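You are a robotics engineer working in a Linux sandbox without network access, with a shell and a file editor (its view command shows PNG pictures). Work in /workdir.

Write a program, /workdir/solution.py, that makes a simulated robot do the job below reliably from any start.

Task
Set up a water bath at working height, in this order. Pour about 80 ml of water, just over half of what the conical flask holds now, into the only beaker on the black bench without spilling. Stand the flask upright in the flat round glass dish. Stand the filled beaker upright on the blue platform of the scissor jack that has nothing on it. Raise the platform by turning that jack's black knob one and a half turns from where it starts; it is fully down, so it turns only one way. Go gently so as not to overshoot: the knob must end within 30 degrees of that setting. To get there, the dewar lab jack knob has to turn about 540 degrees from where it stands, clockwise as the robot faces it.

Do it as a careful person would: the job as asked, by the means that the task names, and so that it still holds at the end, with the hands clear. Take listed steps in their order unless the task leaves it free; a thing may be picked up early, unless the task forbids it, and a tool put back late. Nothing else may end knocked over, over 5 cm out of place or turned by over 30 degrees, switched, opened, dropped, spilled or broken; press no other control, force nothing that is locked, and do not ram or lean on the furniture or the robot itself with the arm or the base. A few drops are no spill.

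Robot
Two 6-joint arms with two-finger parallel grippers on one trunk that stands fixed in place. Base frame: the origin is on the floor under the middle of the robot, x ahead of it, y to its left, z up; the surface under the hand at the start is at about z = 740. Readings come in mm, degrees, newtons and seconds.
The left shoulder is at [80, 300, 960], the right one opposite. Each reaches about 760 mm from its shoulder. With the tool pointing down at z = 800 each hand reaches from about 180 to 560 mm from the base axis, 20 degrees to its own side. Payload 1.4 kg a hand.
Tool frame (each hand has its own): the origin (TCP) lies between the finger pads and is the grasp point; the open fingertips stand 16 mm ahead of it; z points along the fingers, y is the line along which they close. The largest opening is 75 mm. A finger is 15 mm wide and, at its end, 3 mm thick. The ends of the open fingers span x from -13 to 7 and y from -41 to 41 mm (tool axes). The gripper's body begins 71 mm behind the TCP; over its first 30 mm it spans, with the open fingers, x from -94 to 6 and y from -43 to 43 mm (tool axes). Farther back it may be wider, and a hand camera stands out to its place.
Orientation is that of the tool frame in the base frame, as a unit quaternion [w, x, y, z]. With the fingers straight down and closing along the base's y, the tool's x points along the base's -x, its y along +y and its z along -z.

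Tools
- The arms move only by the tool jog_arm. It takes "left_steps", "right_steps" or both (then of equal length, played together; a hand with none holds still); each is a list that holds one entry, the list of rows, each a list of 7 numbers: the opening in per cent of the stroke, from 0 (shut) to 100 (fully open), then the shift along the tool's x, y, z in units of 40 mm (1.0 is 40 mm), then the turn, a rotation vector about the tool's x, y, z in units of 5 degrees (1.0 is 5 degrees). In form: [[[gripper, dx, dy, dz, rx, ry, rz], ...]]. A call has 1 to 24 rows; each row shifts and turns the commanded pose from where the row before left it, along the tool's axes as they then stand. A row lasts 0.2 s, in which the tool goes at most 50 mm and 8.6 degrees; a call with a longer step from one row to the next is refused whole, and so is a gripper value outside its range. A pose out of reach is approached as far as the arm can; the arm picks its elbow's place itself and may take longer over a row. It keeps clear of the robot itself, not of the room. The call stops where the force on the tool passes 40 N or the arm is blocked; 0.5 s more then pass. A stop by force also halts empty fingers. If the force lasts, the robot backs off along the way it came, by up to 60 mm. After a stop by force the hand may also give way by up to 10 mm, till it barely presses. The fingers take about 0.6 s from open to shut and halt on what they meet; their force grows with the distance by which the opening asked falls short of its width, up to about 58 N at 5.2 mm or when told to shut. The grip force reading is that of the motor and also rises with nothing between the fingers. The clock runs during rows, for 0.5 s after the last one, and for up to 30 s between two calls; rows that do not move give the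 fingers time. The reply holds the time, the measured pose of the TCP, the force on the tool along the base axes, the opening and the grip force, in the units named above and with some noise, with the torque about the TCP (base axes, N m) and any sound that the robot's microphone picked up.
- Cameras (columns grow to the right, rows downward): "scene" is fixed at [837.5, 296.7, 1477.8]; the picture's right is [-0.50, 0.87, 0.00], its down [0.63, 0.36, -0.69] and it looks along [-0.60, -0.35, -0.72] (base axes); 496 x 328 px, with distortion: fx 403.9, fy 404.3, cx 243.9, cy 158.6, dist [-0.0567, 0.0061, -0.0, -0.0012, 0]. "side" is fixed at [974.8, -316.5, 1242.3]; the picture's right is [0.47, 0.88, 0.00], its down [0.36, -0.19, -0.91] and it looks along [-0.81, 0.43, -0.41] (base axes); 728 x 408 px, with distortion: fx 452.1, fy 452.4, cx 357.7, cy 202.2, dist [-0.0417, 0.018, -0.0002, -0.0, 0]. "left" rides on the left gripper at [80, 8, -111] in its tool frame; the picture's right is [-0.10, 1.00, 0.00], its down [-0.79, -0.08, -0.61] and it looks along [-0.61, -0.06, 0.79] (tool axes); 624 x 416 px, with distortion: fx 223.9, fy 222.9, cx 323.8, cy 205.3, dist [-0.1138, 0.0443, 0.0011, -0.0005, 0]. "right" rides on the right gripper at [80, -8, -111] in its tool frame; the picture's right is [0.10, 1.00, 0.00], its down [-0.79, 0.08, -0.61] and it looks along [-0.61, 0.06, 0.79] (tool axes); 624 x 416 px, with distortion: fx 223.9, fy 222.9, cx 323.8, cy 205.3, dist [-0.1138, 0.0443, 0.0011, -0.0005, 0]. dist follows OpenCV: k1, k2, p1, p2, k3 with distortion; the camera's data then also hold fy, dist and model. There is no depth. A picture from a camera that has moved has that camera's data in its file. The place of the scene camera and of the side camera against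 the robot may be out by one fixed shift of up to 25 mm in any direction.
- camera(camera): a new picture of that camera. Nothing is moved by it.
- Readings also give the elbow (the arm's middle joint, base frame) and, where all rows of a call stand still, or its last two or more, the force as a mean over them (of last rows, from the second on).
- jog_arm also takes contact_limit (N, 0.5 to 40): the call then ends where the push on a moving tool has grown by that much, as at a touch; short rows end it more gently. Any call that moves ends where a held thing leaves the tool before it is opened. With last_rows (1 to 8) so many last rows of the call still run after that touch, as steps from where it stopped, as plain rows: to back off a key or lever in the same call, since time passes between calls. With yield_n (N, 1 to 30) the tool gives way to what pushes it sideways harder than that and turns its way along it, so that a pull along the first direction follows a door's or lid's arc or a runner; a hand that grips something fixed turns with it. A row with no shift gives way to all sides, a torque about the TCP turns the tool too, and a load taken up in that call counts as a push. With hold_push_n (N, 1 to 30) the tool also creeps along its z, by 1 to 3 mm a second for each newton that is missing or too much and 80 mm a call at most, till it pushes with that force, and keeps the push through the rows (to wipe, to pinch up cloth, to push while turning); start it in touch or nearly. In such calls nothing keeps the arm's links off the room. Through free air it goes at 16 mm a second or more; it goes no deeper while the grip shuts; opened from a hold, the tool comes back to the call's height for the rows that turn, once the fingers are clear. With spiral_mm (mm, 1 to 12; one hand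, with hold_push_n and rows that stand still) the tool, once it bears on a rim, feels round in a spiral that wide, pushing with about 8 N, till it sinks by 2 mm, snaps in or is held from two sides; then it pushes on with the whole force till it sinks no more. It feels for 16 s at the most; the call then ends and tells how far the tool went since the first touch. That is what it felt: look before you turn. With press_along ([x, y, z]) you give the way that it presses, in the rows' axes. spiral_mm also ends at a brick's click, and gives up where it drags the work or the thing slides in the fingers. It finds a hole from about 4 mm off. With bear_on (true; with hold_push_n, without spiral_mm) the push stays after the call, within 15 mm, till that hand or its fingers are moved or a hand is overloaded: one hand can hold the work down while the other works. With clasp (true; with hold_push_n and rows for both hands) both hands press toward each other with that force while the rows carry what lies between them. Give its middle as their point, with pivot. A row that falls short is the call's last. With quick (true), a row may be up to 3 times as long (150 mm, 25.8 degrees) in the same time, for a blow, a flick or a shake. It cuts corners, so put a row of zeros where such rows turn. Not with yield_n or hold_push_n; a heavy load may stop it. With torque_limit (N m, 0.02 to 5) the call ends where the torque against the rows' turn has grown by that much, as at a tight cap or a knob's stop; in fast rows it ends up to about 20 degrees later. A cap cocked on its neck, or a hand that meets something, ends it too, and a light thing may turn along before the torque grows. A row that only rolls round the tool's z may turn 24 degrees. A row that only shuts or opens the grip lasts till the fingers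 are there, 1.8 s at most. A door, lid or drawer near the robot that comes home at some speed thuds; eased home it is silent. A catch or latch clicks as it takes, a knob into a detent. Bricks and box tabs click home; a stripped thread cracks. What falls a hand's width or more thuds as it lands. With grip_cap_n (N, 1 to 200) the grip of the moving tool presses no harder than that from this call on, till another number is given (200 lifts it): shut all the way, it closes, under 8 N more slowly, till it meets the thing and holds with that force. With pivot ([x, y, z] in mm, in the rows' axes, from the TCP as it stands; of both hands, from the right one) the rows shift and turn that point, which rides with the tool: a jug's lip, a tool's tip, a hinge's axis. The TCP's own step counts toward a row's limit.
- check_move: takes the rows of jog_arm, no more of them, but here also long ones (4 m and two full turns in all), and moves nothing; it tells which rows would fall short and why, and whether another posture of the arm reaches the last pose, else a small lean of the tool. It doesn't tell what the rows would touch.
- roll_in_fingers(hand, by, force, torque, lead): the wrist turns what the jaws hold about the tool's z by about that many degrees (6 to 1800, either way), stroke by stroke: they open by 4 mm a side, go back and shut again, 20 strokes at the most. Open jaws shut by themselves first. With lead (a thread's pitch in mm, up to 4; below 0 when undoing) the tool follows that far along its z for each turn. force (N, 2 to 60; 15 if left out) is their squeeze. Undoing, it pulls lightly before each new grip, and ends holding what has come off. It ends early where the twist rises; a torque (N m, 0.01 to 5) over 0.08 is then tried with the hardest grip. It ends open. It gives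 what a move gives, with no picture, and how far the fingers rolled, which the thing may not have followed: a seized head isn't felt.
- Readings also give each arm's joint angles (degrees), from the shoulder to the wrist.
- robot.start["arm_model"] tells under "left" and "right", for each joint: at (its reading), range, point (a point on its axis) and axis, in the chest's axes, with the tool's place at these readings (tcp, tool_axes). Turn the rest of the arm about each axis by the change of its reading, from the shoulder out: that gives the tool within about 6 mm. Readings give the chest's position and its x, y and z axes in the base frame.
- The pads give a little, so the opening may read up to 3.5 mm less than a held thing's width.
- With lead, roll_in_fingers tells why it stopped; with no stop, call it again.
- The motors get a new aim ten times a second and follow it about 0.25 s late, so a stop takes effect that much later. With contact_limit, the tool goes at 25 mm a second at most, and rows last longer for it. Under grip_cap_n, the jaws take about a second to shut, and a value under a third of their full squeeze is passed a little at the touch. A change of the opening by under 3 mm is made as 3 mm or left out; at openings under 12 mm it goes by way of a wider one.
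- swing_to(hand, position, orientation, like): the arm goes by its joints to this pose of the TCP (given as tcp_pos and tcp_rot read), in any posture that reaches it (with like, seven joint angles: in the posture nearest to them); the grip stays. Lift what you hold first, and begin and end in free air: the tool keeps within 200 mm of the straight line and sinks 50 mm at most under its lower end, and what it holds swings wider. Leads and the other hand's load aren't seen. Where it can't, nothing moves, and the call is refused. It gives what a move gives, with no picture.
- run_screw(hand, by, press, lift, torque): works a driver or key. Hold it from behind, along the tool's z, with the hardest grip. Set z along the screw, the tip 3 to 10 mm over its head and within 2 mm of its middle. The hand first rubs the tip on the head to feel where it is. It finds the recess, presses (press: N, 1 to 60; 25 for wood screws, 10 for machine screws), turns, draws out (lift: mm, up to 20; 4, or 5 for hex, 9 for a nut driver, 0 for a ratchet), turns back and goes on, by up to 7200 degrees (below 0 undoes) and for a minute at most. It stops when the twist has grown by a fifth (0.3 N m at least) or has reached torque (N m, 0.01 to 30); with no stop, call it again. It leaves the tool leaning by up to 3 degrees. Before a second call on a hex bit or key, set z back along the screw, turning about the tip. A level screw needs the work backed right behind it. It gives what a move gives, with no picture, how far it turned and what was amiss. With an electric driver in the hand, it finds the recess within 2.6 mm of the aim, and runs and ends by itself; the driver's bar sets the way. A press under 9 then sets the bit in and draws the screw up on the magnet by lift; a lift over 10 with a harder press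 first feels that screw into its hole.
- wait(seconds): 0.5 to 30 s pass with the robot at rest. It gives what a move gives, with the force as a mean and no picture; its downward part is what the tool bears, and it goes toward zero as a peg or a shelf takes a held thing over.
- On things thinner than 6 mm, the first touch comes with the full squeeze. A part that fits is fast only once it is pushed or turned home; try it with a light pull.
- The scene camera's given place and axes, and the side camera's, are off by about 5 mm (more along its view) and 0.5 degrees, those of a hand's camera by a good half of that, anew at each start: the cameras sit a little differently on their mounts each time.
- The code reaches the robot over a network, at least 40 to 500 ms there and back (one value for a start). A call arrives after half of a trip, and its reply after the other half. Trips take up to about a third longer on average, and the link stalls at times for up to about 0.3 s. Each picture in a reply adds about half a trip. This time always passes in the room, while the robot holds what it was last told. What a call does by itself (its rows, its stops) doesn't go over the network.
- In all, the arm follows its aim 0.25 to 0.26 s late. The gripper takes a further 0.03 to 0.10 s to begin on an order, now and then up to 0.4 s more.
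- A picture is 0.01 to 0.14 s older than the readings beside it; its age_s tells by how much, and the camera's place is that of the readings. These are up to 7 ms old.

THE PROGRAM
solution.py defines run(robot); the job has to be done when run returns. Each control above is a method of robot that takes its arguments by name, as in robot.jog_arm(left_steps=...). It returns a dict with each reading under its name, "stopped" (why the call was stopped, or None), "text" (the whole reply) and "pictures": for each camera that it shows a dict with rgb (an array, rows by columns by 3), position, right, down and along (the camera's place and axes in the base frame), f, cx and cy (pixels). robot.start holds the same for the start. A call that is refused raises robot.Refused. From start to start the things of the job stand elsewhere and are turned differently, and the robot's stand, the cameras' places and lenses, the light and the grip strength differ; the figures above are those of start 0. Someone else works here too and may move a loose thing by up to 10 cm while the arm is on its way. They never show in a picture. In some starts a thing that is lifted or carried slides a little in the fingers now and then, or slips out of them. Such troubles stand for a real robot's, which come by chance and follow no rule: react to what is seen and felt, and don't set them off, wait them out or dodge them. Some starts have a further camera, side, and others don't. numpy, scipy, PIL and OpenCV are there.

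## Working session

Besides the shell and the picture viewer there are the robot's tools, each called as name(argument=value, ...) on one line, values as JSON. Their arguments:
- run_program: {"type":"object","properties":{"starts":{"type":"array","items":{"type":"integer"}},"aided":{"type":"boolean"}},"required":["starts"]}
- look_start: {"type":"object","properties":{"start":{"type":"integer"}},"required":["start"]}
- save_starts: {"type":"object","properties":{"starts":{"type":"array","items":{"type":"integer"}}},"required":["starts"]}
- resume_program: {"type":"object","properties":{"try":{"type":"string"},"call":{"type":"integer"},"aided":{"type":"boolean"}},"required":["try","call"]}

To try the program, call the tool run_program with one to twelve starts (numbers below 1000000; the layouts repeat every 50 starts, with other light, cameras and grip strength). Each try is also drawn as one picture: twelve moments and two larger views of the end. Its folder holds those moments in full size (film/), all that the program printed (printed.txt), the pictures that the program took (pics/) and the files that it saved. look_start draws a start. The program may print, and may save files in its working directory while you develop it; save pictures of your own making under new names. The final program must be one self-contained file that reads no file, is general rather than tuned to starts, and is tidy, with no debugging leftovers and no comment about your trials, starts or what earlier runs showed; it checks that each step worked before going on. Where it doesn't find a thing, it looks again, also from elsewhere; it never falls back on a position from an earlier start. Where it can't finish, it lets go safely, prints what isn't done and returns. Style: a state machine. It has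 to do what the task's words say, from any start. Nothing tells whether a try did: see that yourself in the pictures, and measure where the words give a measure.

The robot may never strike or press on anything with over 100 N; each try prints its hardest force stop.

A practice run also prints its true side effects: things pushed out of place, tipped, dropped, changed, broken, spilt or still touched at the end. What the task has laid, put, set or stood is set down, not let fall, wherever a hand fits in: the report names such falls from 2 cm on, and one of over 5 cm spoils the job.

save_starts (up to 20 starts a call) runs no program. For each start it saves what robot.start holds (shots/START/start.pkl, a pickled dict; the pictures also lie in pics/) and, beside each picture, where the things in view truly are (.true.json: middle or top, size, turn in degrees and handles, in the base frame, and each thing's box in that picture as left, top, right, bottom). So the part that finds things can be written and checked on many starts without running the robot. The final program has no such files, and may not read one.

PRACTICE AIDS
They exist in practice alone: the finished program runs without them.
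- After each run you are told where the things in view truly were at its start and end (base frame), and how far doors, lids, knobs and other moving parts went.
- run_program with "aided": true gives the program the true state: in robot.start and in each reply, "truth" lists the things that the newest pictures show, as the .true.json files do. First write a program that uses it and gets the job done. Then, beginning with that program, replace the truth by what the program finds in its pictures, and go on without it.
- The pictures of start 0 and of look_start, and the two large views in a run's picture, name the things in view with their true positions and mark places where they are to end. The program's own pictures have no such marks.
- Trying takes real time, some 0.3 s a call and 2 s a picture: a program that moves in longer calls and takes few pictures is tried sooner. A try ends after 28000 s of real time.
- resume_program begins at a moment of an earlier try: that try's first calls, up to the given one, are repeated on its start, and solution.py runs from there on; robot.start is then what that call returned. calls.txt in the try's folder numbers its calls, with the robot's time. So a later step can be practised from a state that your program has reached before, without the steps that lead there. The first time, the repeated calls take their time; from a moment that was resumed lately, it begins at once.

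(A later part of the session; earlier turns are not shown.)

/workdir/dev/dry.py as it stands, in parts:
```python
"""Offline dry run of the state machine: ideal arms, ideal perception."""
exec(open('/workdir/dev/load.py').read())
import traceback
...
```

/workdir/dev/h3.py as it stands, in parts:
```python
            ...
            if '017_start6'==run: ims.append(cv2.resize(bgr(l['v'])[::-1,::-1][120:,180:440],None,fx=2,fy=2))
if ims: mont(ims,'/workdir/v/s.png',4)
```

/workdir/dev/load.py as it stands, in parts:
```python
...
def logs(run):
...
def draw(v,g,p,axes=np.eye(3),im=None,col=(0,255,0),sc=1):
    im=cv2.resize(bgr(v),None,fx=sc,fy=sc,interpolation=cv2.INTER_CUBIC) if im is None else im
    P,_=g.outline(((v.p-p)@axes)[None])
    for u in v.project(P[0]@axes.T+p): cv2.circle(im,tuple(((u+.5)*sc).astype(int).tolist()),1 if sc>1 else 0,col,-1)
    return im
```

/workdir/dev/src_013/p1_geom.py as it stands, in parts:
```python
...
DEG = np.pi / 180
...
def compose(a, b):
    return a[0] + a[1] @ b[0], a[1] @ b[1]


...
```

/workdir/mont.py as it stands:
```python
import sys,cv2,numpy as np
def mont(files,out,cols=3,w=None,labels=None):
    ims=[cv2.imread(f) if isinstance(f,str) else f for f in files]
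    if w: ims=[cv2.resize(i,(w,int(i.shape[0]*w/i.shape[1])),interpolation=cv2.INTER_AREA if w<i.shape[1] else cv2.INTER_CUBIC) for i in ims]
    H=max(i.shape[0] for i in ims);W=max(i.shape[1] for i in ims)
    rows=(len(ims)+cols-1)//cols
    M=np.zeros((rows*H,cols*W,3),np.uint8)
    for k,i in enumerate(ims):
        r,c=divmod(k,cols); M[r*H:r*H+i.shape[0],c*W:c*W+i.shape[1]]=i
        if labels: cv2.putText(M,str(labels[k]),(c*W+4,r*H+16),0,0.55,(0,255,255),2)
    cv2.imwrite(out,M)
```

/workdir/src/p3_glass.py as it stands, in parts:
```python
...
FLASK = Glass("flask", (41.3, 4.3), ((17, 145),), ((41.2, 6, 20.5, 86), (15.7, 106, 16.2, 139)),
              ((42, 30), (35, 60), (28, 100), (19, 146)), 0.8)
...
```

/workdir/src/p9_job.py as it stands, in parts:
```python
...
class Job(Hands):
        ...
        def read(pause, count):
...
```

run_program(starts=[2,4,6], aided=true)

```text
start 2: the program ran to its end; ended at 323 s after 163 calls; force stops 0; side effects: beaker a tipped; spilled 82 ml or g; beaker a is still touched; something was spilt; picture: runs/020_start2/film.png
truly, at the start (base frame, mm): conical flask middle [608.0, -241.0, 812.0], turned 26.0 degrees; lab beaker middle [411.0, 176.0, 787.0], turned 62.0 degrees; petri dish middle [446.0, -226.0, 747.0], turned -30.0 degrees; dewar lab jack top top [580.0, 0.0, 796.0], turned -90.0 degrees; dewar lab jack knob middle [483.0, 0.0, 768.0], turned to -0.0 degrees (shut 0.0, open 5040.0); wiping cloth middle [457.0, 478.0, 741.0], its own corners [[334.0, 604.0, 741.0], [330.0, 365.0, 741.0], [571.0, 358.0, 741.0], [576.0, 597.0, 741.0]], 100% lying open; lid middle [640.0, 360.0, 829.0], turned -90.0 degrees; silica sand jar middle [640.0, 360.0, 786.0], turned -90.0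 degrees; soapy water tray middle [628.0, -400.0, 761.0], turned -90.0 degrees; lid middle [640.0, 440.0, 829.0], turned -90.0 degrees; lab thermometer middle [360.0, -550.0, 745.0], turned -90.0 degrees; silica gel jar middle [640.0, 440.0, 786.0], turned -90.0 degrees; marker pen middle [430.0, -600.0, 749.0], turned -90.0 degrees; dewar lab jack thrust collar middle [490.0, 0.0, 768.0], slid to -0.0 (shut -2.0, open 70.0); front organiser lid middle [747.0, 277.0, 896.0], turned to -0.0 degrees (shut 0.0, open 100.0); dewar lab jack lower inner arm middle [536.0, 0.0, 764.0], turned to -0.0 degrees (shut -2.0, open 62.0)
truly, at the end (base frame, mm): conical flask middle [616.0, -243.0, 812.0], turned 24.0 degrees; lab beaker middle [552.0, 20.0, 962.0], turned -170.0 degrees; petri dish middle [446.0, -226.0, 747.0], turned -30.0 degrees; dewar lab jack top top [580.0, 0.0, 796.0], turned -90.0 degrees; dewar lab jack knob middle [483.0, 0.0, 768.0], turned to -0.0 degrees (shut 0.0, open 5040.0); dewar lab jack platform middle [580.0, 0.0, 793.0], slid to -0.0 (shut 0.0, open 126.0); dewar lab jack upper outer arm middle [612.0, 0.0, 779.0], turned to -0.0 degrees (shut -2.0, open 62.0); dewar lab jack lower inner arm middle [536.0, 0.0, 764.0], turned to -0.0 degrees (shut -2.0, open 62.0); dewar lab jack thrust collar middle [491.0, 0.0, 768.0], slid to -0.0 (shut -2.0, open 70.0); dewar lab jack lower outer arm middle [624.0, 0.0, 764.0], turned to -0.0 degrees (shut -2.0, open 62.0); dewar lab jack middle [580.0, 0.0, 748.0], turned -90.0 degrees; front organiser lid middle [747.0, 277.0, 896.0], turned to -0.0 degrees (shut 0.0, open 100.0); second organiser lid middle [804.0, 277.0, 896.0], turned to -0.0 degrees (shut 0.0, open 100.0); flange clamp middle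 [848.0, 192.0, 836.0], turned -90.0 degrees; lid middle [640.0, 360.0, 829.0], turned -90.0 degrees; soapy water tray middle [628.0, -400.0, 761.0], turned -90.0 degrees
truly, parts that move: dewar lab jack knob turns from 0 (shut) to 5040 (open) degrees: -0 at the start, -0 to -0 on the way, -0 at the end; dewar lab jack thrust collar slides from -2 (shut) to 70 (open) mm: -0 at the start, -0 to -0 on the way, -0 at the end; front organiser lid turns from 0 (shut) to 100 (open) degrees: -0 at the start, -0 to -0 on the way, -0 at the end; dewar lab jack lower inner arm turns from -2 (shut) to 62 (open) degrees: -0 at the start, -0 to -0 on the way, -0 at the end; dewar lab jack upper inner arm turns from -2 (shut) to 62 (open) degrees: -0 at the start, -0 to -0 on the way, -0 at the end; dewar lab jack platform slides from 0 (shut) to 126 (open) mm: -0 at the start, -0 to -0 on the way, -0 at the end; dewar lab jack upper outer arm turns from -2 (shut) to 62 (open) degrees: -0 at the start, -0 to -0 on the way, -0 at the end; dewar lab jack lower outer arm turns from -2 (shut) to 62 (open) degrees: -0 at the start, -0 to -0 on the way, -0 at the end
gauge 81.86649592452086
None 101

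start 4: the program crashed; ended at 253 s after 179 calls; force stops 0; side effects: beaker a is still touched; picture: runs/020_start4/film.png
truly, at the start (base frame, mm): conical flask middle [532.0, -190.0, 812.0], turned 105.0 degrees; lab beaker middle [320.0, 89.0, 787.0], turned -143.0 degrees; petri dish middle [292.0, -269.0, 747.0], turned -118.0 degrees; dewar lab jack top top [480.0, 0.0, 796.0], turned -90.0 degrees; dewar lab jack knob middle [383.0, 0.0, 768.0], turned to -0.0 degrees (shut 0.0, open 5040.0); lid middle [540.0, 360.0, 829.0], turned -90.0 degrees; silica sand jar middle [540.0, 360.0, 786.0], turned -90.0 degrees; lid middle [540.0, 440.0, 829.0], turned -90.0 degrees; soapy water tray middle [528.0, -400.0, 761.0], turned -90.0 degrees; silica gel jar middle [540.0, 440.0, 786.0], turned -90.0 degrees; wiping cloth middle [357.0, 478.0, 741.0], its own corners [[234.0, 604.0, 741.0], [230.0, 365.0, 741.0], [471.0, 358.0, 741.0], [476.0, 597.0, 741.0]], 100% lying open; front organiser lid middle [647.0, 277.0, 896.0], turned to -0.0 degrees (shut 0.0, open 100.0); second organiser lid middle [704.0, 277.0, 896.0], turned to -0.0 degrees (shut 0.0, open 100.0); ultrasonic cleaner start key middle [704.0, -293.0, 815.0], slid to -0.0 (shut 0.0, open 2.0); dewar lab jack thrust collar middle [390.0, 0.0, 768.0], slid to -0.0 (shut -2.0, open 70.0); dewar lab jack upper inner arm middle [448.0, 0.0, 779.0], turned to -0.0 degrees (shut -2.0, open 62.0)
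truly, at the end (base frame, mm): conical flask middle [535.0, -188.0, 812.0], turned 117.0 degrees; lab beaker middle [318.0, 91.0, 788.0], turned -140.0 degrees; petri dish middle [292.0, -269.0, 747.0], turned -118.0 degrees; dewar lab jack top top [480.0, 0.0, 796.0], turned -90.0 degrees; dewar lab jack knob middle [383.0, 0.0, 768.0], turned to -0.0 degrees (shut 0.0, open 5040.0); dewar lab jack thrust collar middle [390.0, 0.0, 768.0], slid to -0.0 (shut -2.0, open 70.0); dewar lab jack lower inner arm middle [436.0, 0.0, 764.0], turned to -0.0 degrees (shut -2.0, open 62.0); dewar lab jack upper inner arm middle [448.0, 0.0, 779.0], turned to -0.0 degrees (shut -2.0, open 62.0); dewar lab jack platform middle [480.0, 0.0, 793.0], slid to -0.0 (shut 0.0, open 126.0); dewar lab jack middle [480.0, 0.0, 748.0], turned -90.0 degrees; dewar lab jack upper outer arm middle [512.0, 0.0, 779.0], turned to -0.0 degrees (shut -2.0, open 62.0); dewar lab jack lower outer arm middle [524.0, 0.0, 764.0], turned to -0.0 degrees (shut -2.0, open 62.0); lid middle [540.0, 360.0, 829.0], turned -90.0 degrees; silica sand jar middle [540.0, 360.0, 786.0], turned -90.0 degrees; slit foam collar middle [715.0, -386.0, 907.0]; soapy water tray middle [528.0, -400.0, 761.0], turned -90.0 degrees
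truly, parts that move: dewar lab jack knob turns from 0 (shut) to 5040 (open) degrees: -0 at the start, -0 to -0 on the way, -0 at the end; front organiser lid turns from 0 (shut) to 100 (open) degrees: -0 at the start, -0 to -0 on the way, -0 at the end; second organiser lid turns from 0 (shut) to 100 (open) degrees: -0 at the start, -0 to -0 on the way, -0 at the end; ultrasonic cleaner start key slides from 0 (shut) to 2 (open) mm: -0 at the start, -0 to -0 on the way, -0 at the end; dewar lab jack thrust collar slides from -2 (shut) to 70 (open) mm: -0 at the start, -0 to -0 on the way, -0 at the end; dewar lab jack upper inner arm turns from -2 (shut) to 62 (open) degrees: -0 at the start, -0 to -0 on the way, -0 at the end; dewar lab jack platform slides from 0 (shut) to 126 (open) mm: -0 at the start, -0 to -0 on the way, -0 at the end; dewar lab jack lower inner arm turns from -2 (shut) to 62 (open) degrees: -0 at the start, -0 to -0 on the way, -0 at the end
gauge 81.86649592452086
Traceback (most recent call last):
  File "solution.py", line 1892, in run
    h=job.helper;arm=job.arms[h];job.take(h,BEAKER,35,.17)
                                 ~~~~~~~~^^^^^^^^^^^^^^^^^
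  File "solution.py", line 1856, in g
    r=f(self,*a,**k)
  File "solution.py", line 1275, in take
    self.check_grip(hand)
    ~~~~~~~~~~~~~~~^^^^^^
  File "solution.py", line 1856, in g
    r=f(self,*a,**k)
  File "solution.py", line 1303, in check_grip
    raise Trouble("the %s has slid in the fingers" % self.arms[hand].thing.name)
<run_path>.Trouble: the beaker has slid in the fingers

start 6: the program crashed; ended at 358 s after 217 calls; force stops 0; side effects: beaker a is still touched; picture: runs/020_start6/film.png
truly, at the start (base frame, mm): conical flask middle [565.0, -274.0, 812.0], turned 3.0 degrees; lab beaker middle [395.0, 240.0, 787.0], turned 136.0 degrees; petri dish middle [347.0, -179.0, 747.0], turned 107.0 degrees; dewar lab jack top top [530.0, 0.0, 796.0], turned -90.0 degrees; dewar lab jack knob middle [433.0, 0.0, 768.0], turned to -0.0 degrees (shut 0.0, open 5040.0); lid middle [590.0, 360.0, 829.0], turned -90.0 degrees; wiping cloth middle [407.0, 478.0, 741.0], its own corners [[284.0, 604.0, 741.0], [280.0, 365.0, 741.0], [521.0, 358.0, 741.0], [526.0, 597.0, 741.0]], 100% lying open; silica sand jar middle [590.0, 360.0, 786.0], turned -90.0 degrees; lid middle [590.0, 440.0, 829.0], turned -90.0 degrees; soapy water tray middle [578.0, -400.0, 761.0], turned -90.0 degrees; silica gel jar middle [590.0, 440.0, 786.0], turned -90.0 degrees; front organiser lid middle [697.0, 277.0, 896.0], turned to -0.0 degrees (shut 0.0, open 100.0); lab thermometer middle [310.0, -550.0, 745.0], turned -90.0 degrees; dewar lab jack thrust collar middle [440.0, 0.0, 768.0], slid to -0.0 (shut -2.0, open 70.0); marker pen middle [380.0, -600.0, 749.0], turned -90.0 degrees; dewar lab jack upper inner arm middle [498.0, 0.0,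 779.0], turned to -0.0 degrees (shut -2.0, open 62.0)
truly, at the end (base frame, mm): conical flask middle [601.0, -271.0, 812.0], turned 17.0 degrees; lab beaker middle [338.0, 203.0, 788.0], turned 127.0 degrees; petri dish middle [347.0, -179.0, 747.0], turned 107.0 degrees; dewar lab jack top top [530.0, 0.0, 796.0], turned -90.0 degrees; dewar lab jack knob middle [433.0, 0.0, 768.0], turned to -0.0 degrees (shut 0.0, open 5040.0); dewar lab jack thrust collar middle [440.0, 0.0, 768.0], slid to -0.0 (shut -2.0, open 70.0); dewar lab jack lower inner arm middle [486.0, 0.0, 764.0], turned to -0.0 degrees (shut -2.0, open 62.0); dewar lab jack upper inner arm middle [498.0, 0.0, 779.0], turned to -0.0 degrees (shut -2.0, open 62.0); dewar lab jack platform middle [530.0, 0.0, 793.0], slid to -0.0 (shut 0.0, open 126.0); wiping cloth middle [407.0, 478.0, 741.0], its own corners [[284.0, 604.0, 741.0], [280.0, 365.0, 741.0], [521.0, 358.0, 741.0], [526.0, 597.0, 741.0]], 100% lying open; dewar lab jack middle [530.0, 0.0, 748.0], turned -90.0 degrees; lid middle [590.0, 360.0, 829.0], turned -90.0 degrees; silica sand jar middle [590.0, 360.0, 786.0], turned -90.0 degrees; dewar lab jack upper outer arm middle [562.0, 0.0, 779.0], turned to -0.0 degrees (shut -2.0, open 62.0); dewar lab jack lower outer arm middle [574.0, 0.0, 764.0], turned to -0.0 degrees (shut -2.0, open 62.0); lid middle [590.0, 440.0, 829.0], turned -90.0 degrees
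truly, parts that move: dewar lab jack knob turns from 0 (shut) to 5040 (open) degrees: -0 at the start, -0 to -0 on the way, -0 at the end; front organiser lid turns from 0 (shut) to 100 (open) degrees: -0 at the start, -0 to -0 on the way, -0 at the end; dewar lab jack thrust collar slides from -2 (shut) to 70 (open) mm: -0 at the start, -0 to -0 on the way, -0 at the end; dewar lab jack upper inner arm turns from -2 (shut) to 62 (open) degrees: -0 at the start, -0 to -0 on the way, -0 at the end; second organiser lid turns from 0 (shut) to 100 (open) degrees: -0 at the start, -0 to -0 on the way, -0 at the end; dewar lab jack platform slides from 0 (shut) to 126 (open) mm: -0 at the start, -0 to -0 on the way, -0 at the end; dewar lab jack lower inner arm turns from -2 (shut) to 62 (open) degrees: -0 at the start, -0 to -0 on the way, -0 at the end; dewar lab jack upper outer arm turns from -2 (shut) to 62 (open) degrees: -0 at the start, -0 to -0 on the way, -0 at the end
Trouble: the flask has slid in the fingers
gauge 80.12465558570128
Traceback (most recent call last):
  File "solution.py", line 1892, in run
    h=job.helper;arm=job.arms[h];job.take(h,BEAKER,35,.17)
                                 ~~~~~~~~^^^^^^^^^^^^^^^^^
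  File "solution.py", line 1856, in g
    r=f(self,*a,**k)
  File "solution.py", line 1275, in take
    self.check_grip(hand)
    ~~~~~~~~~~~~~~~^^^^^^
  File "solution.py", line 1856, in g
    r=f(self,*a,**k)
  File "solution.py", line 1303, in check_grip
    raise Trouble("the %s has slid in the fingers" % self.arms[hand].thing.name)
<run_path>.Trouble: the beaker has slid in the fingers
```

```bash
cd /workdir; cut -c1-170 runs/020_start6/trace.txt | grep -v "ML 0.0" ; echo; cut -c1-170 runs/020_start4/trace.txt | grep -v "ML 0.0" | tail -42
```

```text
  61 survey [] -> None {'flask': [568.1, -272.9, 740.0], 'beaker': [400.7, 241.1, 740.0], 'dish': [351.1, -177.4, 740.0]}
61 prepare [] -> next_step 
    66 spot ['beaker'] -> [346.21 208.08 740.  ] 
    70 spot ['beaker'] -> [346.21 207.33 740.  ] 
  70 locate ['beaker', 'left'] -> [346.21 207.33 740.  ] 
70 arrange [] -> pour 
      75 spot ['flask'] -> [ 570.06 -273.92  740.  ] 
    94 FIT flask foot shift [ 5.7 -1.   7.7] ddip 3.0 m 0.19 true tilt 1
    94 FIT flask foot shift [  0.   -1.  -34.5] ddip 0.0 m 0.36 true tilt 1
    94 check_grip !! Trouble('the flask has slid in the fingers')
  94 take !! Trouble('the flask has slid in the fingers')
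94 pour !! Trouble('the flask has slid in the fingers')
  96 free_hand ['left'] -> None 
      100 lower ['right'] -> True 
      106 let_go ['right'] -> None [('conical', [558.0, -277.0, 812.0], 0), ('lab bea', [339.0, 204.0, 787.0], 0), ('petri d', [347.0, -179.0, 747.0], 0)]
    106 stand ['right'] -> None 
  106 free_hand ['right'] -> None 
  133 survey [] -> None {'flask': [563.0, -275.4, 740.0], 'beaker': [346.8, 207.3, 740.0], 'dish': [353.7, -178.2, 740.0]}
133 recover [] -> next_step 
    138 spot ['beaker'] -> [345.83 206.84 740.  ] 
  138 locate ['beaker', 'left'] -> [345.83 206.84 740.  ] 
138 arrange [] -> pour 
      144 spot ['flask'] -> [ 564.71 -276.9   740.  ] 
    162 FIT flask foot shift [ 0.  0. -3.] ddip 0.0 m 0.44 true tilt 1
    162 FIT flask foot shift [ -6.7  -1.  -13.4] ddip -3.0 m 0.18 true tilt 1
    162 check_grip ['right'] ->  [(35.9, np.float64(15.0))]
  162 take ['right', 'flask', 15] -> None [(35.9, np.float64(15.0))]
  177 FIT flask foot shift [ 6.2 -1.  -4.3] ddip 3.0 m 0.47 true tilt 52
  177 FIT flask foot shift [ -6.8   0.  -14.9] ddip -3.0 m 0.16 true tilt 52
  177 check_grip ['right'] ->  [(35.9, np.float64(15.0))]
  179 spot ['beaker'] -> [347.08 208.34 740.  ] 
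  239 ML 15.7 floor 3.25 tilt 93.4 true 83
  243 ML 25.3 floor 3.25 tilt 93.9 true 84
  247 ML 32.2 floor 3.25 tilt 95.7 true 85
  251 ML 40.1 floor 3.25 tilt 97.0 true 87
  255 ML 53.1 floor 3.25 tilt 98.1 true 88
  260 ML 76.6 floor 3.25 tilt 99.3 true 89
  260 ML 75.8 floor 3.25 tilt 99.3 true 89
  266 ML 79.3 floor 3.25 tilt 99.7 true 89
  266 ML 81.0 floor 3.25 tilt 99.7 true 89
  275 ML 73.2 floor 3.25 tilt 93.2 true 83
  275 ML 73.2 floor 3.25 tilt 93.2 true 83
  275 ML 73.2 floor 3.25 tilt 93.2 true 83
  284 ML 79.3 floor 3.25 tilt 100.1 true 89
  284 ML 80.1 floor 3.25 tilt 100.1 true 89
  292 ML 80.1 floor 3.25 tilt 93.6 true 83
  292 ML 81.0 floor 3.25 tilt 93.6 true 83
  292 ML 80.1 floor 3.25 tilt 93.6 true 83
  292 fill [] -> True 
301 pour [] -> put_flask_back 
    313 FIT flask foot shift [ 6.2  0.  -2.8] ddip 3.0 m 0.32 true tilt 12
    313 FIT flask foot shift [  0.  -1. -12.] ddip 0.0 m 0.33 true tilt 12
    320 lower ['right'] -> True 
    327 let_go ['right'] -> None [('conical', [601.0, -271.0, 812.0], 0), ('lab bea', [339.0, 204.0, 787.0], 0), ('petri d', [347.0, -179.0, 747.0], 0)]
  327 stand ['right'] -> None 
327 put_flask_back [] -> next_step 
334 withdraw [] -> None 
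    340 spot ['beaker'] -> [344.83 210.59 740.  ] 
  358 FIT beaker foot shift [-1.9 -1.  -4.4] ddip -2.0 m 0.51 true tilt 0
  358 FIT beaker foot shift [  0.    0.  -28.5] ddip 0.0 m 1.19 true tilt 0
  358 check_grip !! Trouble('the beaker has slid in the fingers')
358 take !! Trouble('the beaker has slid in the fingers')

  91 spot ['beaker'] -> [326.39  79.7  740.  ] 
  128 ML 21.8 floor 3.00 tilt 86.0 true 84
  132 ML 47.9 floor 3.00 tilt 87.3 true 86
  136 ML 52.3 floor 3.00 tilt 88.4 true 87
  136 ML 43.5 floor 3.00 tilt 88.4 true 87
  142 ML 53.1 floor 3.00 tilt 89.7 true 88
  142 ML 54.9 floor 3.00 tilt 89.7 true 88
  147 ML 63.6 floor 3.00 tilt 90.7 true 86
  147 ML 63.6 floor 3.00 tilt 90.7 true 86
  152 ML 62.7 floor 3.00 tilt 91.2 true 87
  152 ML 63.6 floor 3.00 tilt 91.2 true 87
  156 ML 63.6 floor 3.00 tilt 92.1 true 87
  156 ML 62.7 floor 3.00 tilt 92.1 true 87
  161 ML 59.2 floor 3.00 tilt 93.0 true 88
  161 ML 59.2 floor 3.00 tilt 93.0 true 88
  166 ML 62.7 floor 3.00 tilt 93.6 true 89
  166 ML 64.4 floor 3.00 tilt 93.6 true 89
  171 ML 67.9 floor 3.00 tilt 94.0 true 89
  171 ML 68.8 floor 3.00 tilt 94.0 true 89
  176 ML 74.0 floor 3.00 tilt 94.9 true 90
  176 ML 74.0 floor 3.00 tilt 94.9 true 90
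  181 ML 75.8 floor 3.00 tilt 94.9 true 90
  181 ML 75.8 floor 3.00 tilt 94.9 true 90
  186 ML 81.9 floor 3.00 tilt 95.3 true 91
  186 ML 81.9 floor 3.00 tilt 95.3 true 91
  194 ML 81.9 floor 3.00 tilt 88.6 true 84
  194 ML 81.9 floor 3.00 tilt 88.6 true 84
  194 ML 82.7 floor 3.00 tilt 88.6 true 84
  194 fill [] -> True 
200 pour [] -> put_flask_back 
    210 FIT flask foot shift [5.8 1.  4.7] ddip 3.0 m 0.27 true tilt 2
    210 FIT flask foot shift [ -6.7   0.  -11.9] ddip -3.0 m 0.15 true tilt 2
    217 lower ['right'] -> True 
    222 let_go ['right'] -> None [('conical', [535.0, -188.0, 812.0], 0), ('lab bea', [320.0, 89.0, 787.0], 0), ('petri d', [292.0, -269.0, 747.0], 0)]
  222 stand ['right'] -> None 
222 put_flask_back [] -> next_step 
230 withdraw [] -> None 
    236 spot ['beaker'] -> [326.14  80.45 740.  ] 
  253 FIT beaker foot shift [ 3.8 -1.  -5.9] ddip 4.0 m 0.53 true tilt 1
  253 FIT beaker foot shift [ -5.5  -1.  -29.8] ddip -4.0 m 1.06 true tilt 1
  253 check_grip !! Trouble('the beaker has slid in the fingers')
253 take !! Trouble('the beaker has slid in the fingers')
```

```bash
cd /workdir; cat > dev/h6.py <<'E'
exec(open('/workdir/dev/load.py').read())
ims=[]
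for run in sys.argv[1:]:
    D=logs(run);L=[l for l in D['views'] if l['tag'] in('pour','pour/fill')]
    for l in (L[0],L[1],L[-4]):
        r=[r for r in D['q'] if r['t']<=l['t']+.01 and r['hand']=='right'][-1];p,R=compose(r['pose'],r['grasp'])
        im=draw(l['v'],FLASK,p,R)[::-1,::-1].copy();cv2.putText(im,'%s %.0f/%s'%(run,np.arccos(R[2,2])/DEG,[t['tilt'] for t in r['truth'] if 'flask' in t['name']]),(5,20),0,.6,(0,255,255),2);ims.append(im)
mont(ims,'/workdir/v/s.png',3)
E
python3 dev/h6.py 020_start6 020_start4 020_start2 018_start3; grep ML runs/020_start6/trace.txt | head -16
```

```text
  188 ML 0.0 floor 3.25 tilt 71.6 true 68
  192 ML 0.0 floor 3.25 tilt 73.3 true 69
  196 ML 0.0 floor 3.25 tilt 75.1 true 71
  200 ML 0.0 floor 3.25 tilt 77.1 true 69
  205 ML 0.0 floor 3.25 tilt 78.7 true 70
  209 ML 0.0 floor 3.25 tilt 80.4 true 71
  213 ML 0.0 floor 3.25 tilt 82.8 true 73
  217 ML 0.0 floor 3.25 tilt 84.2 true 74
  222 ML 0.0 floor 3.25 tilt 85.8 true 76
  226 ML 0.0 floor 3.25 tilt 87.9 true 78
  230 ML 0.0 floor 3.25 tilt 89.4 true 79
  234 ML 0.0 floor 3.25 tilt 91.2 true 81
  239 ML 15.7 floor 3.25 tilt 93.4 true 83
  243 ML 25.3 floor 3.25 tilt 93.9 true 84
  247 ML 32.2 floor 3.25 tilt 95.7 true 85
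  251 ML 40.1 floor 3.25 tilt 97.0 true 87
```

View /workdir/v/s.png

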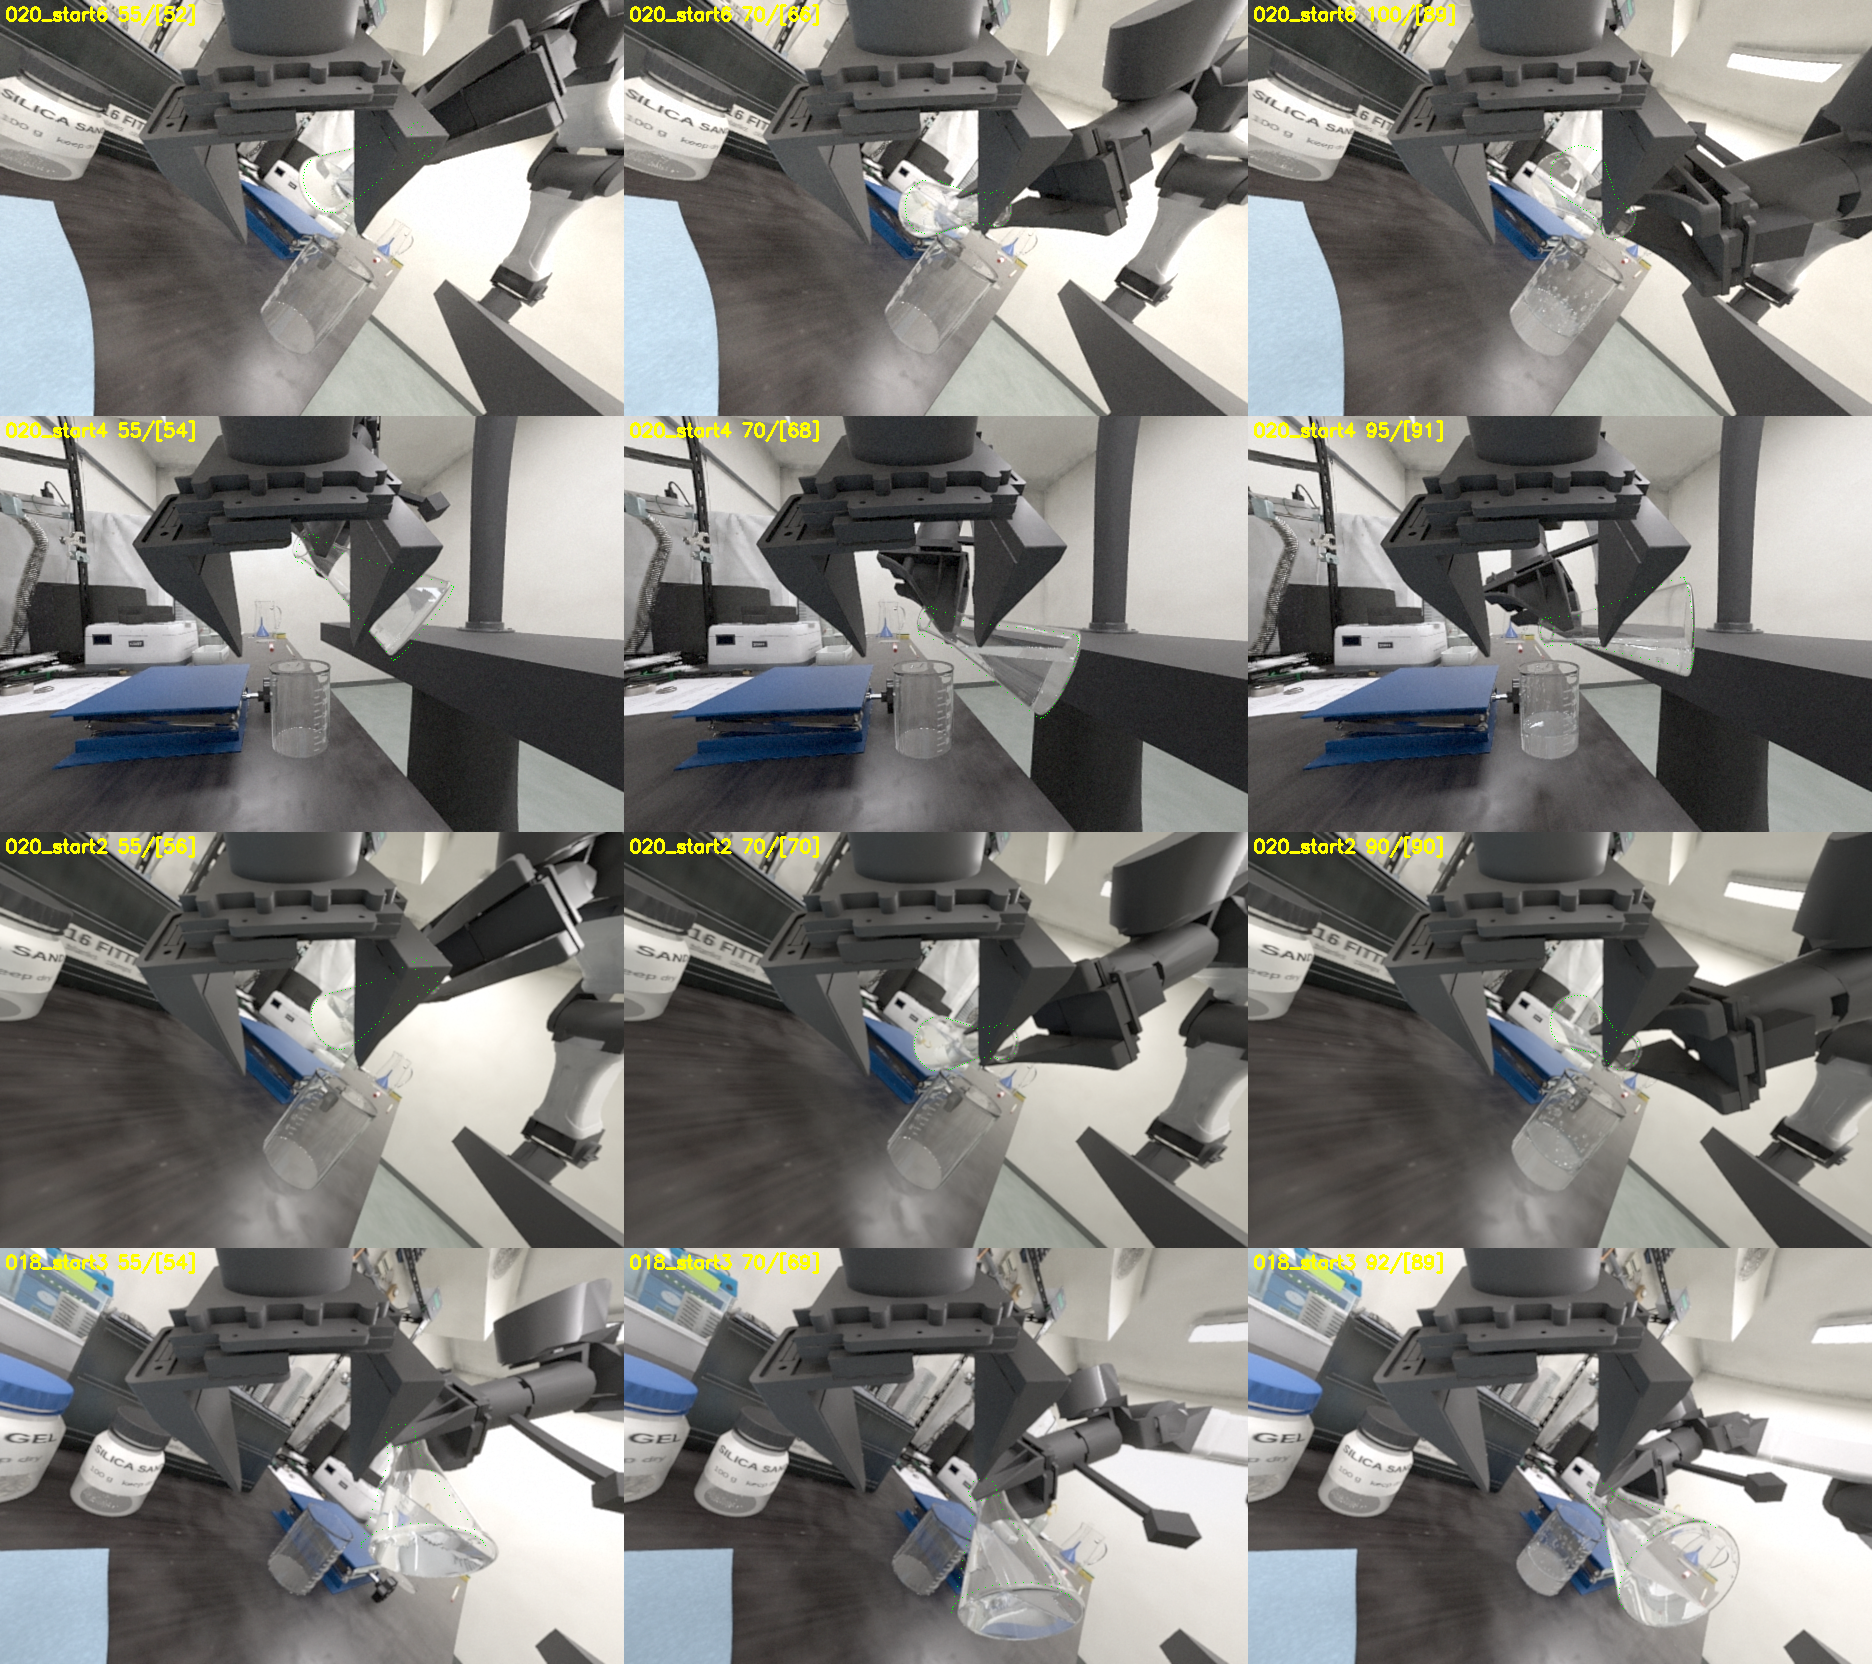

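```bash
cd /workdir && ls && wc -l src/*.py && cat build.sh
```

```text
__pycache__
build.sh
dev
mont.py
pics
runs
shots
solution.py
src
start0
summ.py
v
  165 src/p1_geom.py
  292 src/p2_cal.py
  136 src/p3_glass.py
   26 src/p4_knob.py
  166 src/p5_arm.py
  123 src/p6_plan.py
  245 src/p7_rig.py
  217 src/p8_hands.py
  425 src/p9_job.py
 1795 total
#!/bin/bash
# build.sh [experiment]   (no arg = final; 'log' = full job with logging)
cd /workdir
if [ -n "$1" ]; then cat src/p[1-9]*.py dev/devlib.py dev/trace.py dev/$1.py > solution.py; else cat src/p*.py > solution.py; fi
python3 -m py_compile solution.py
```

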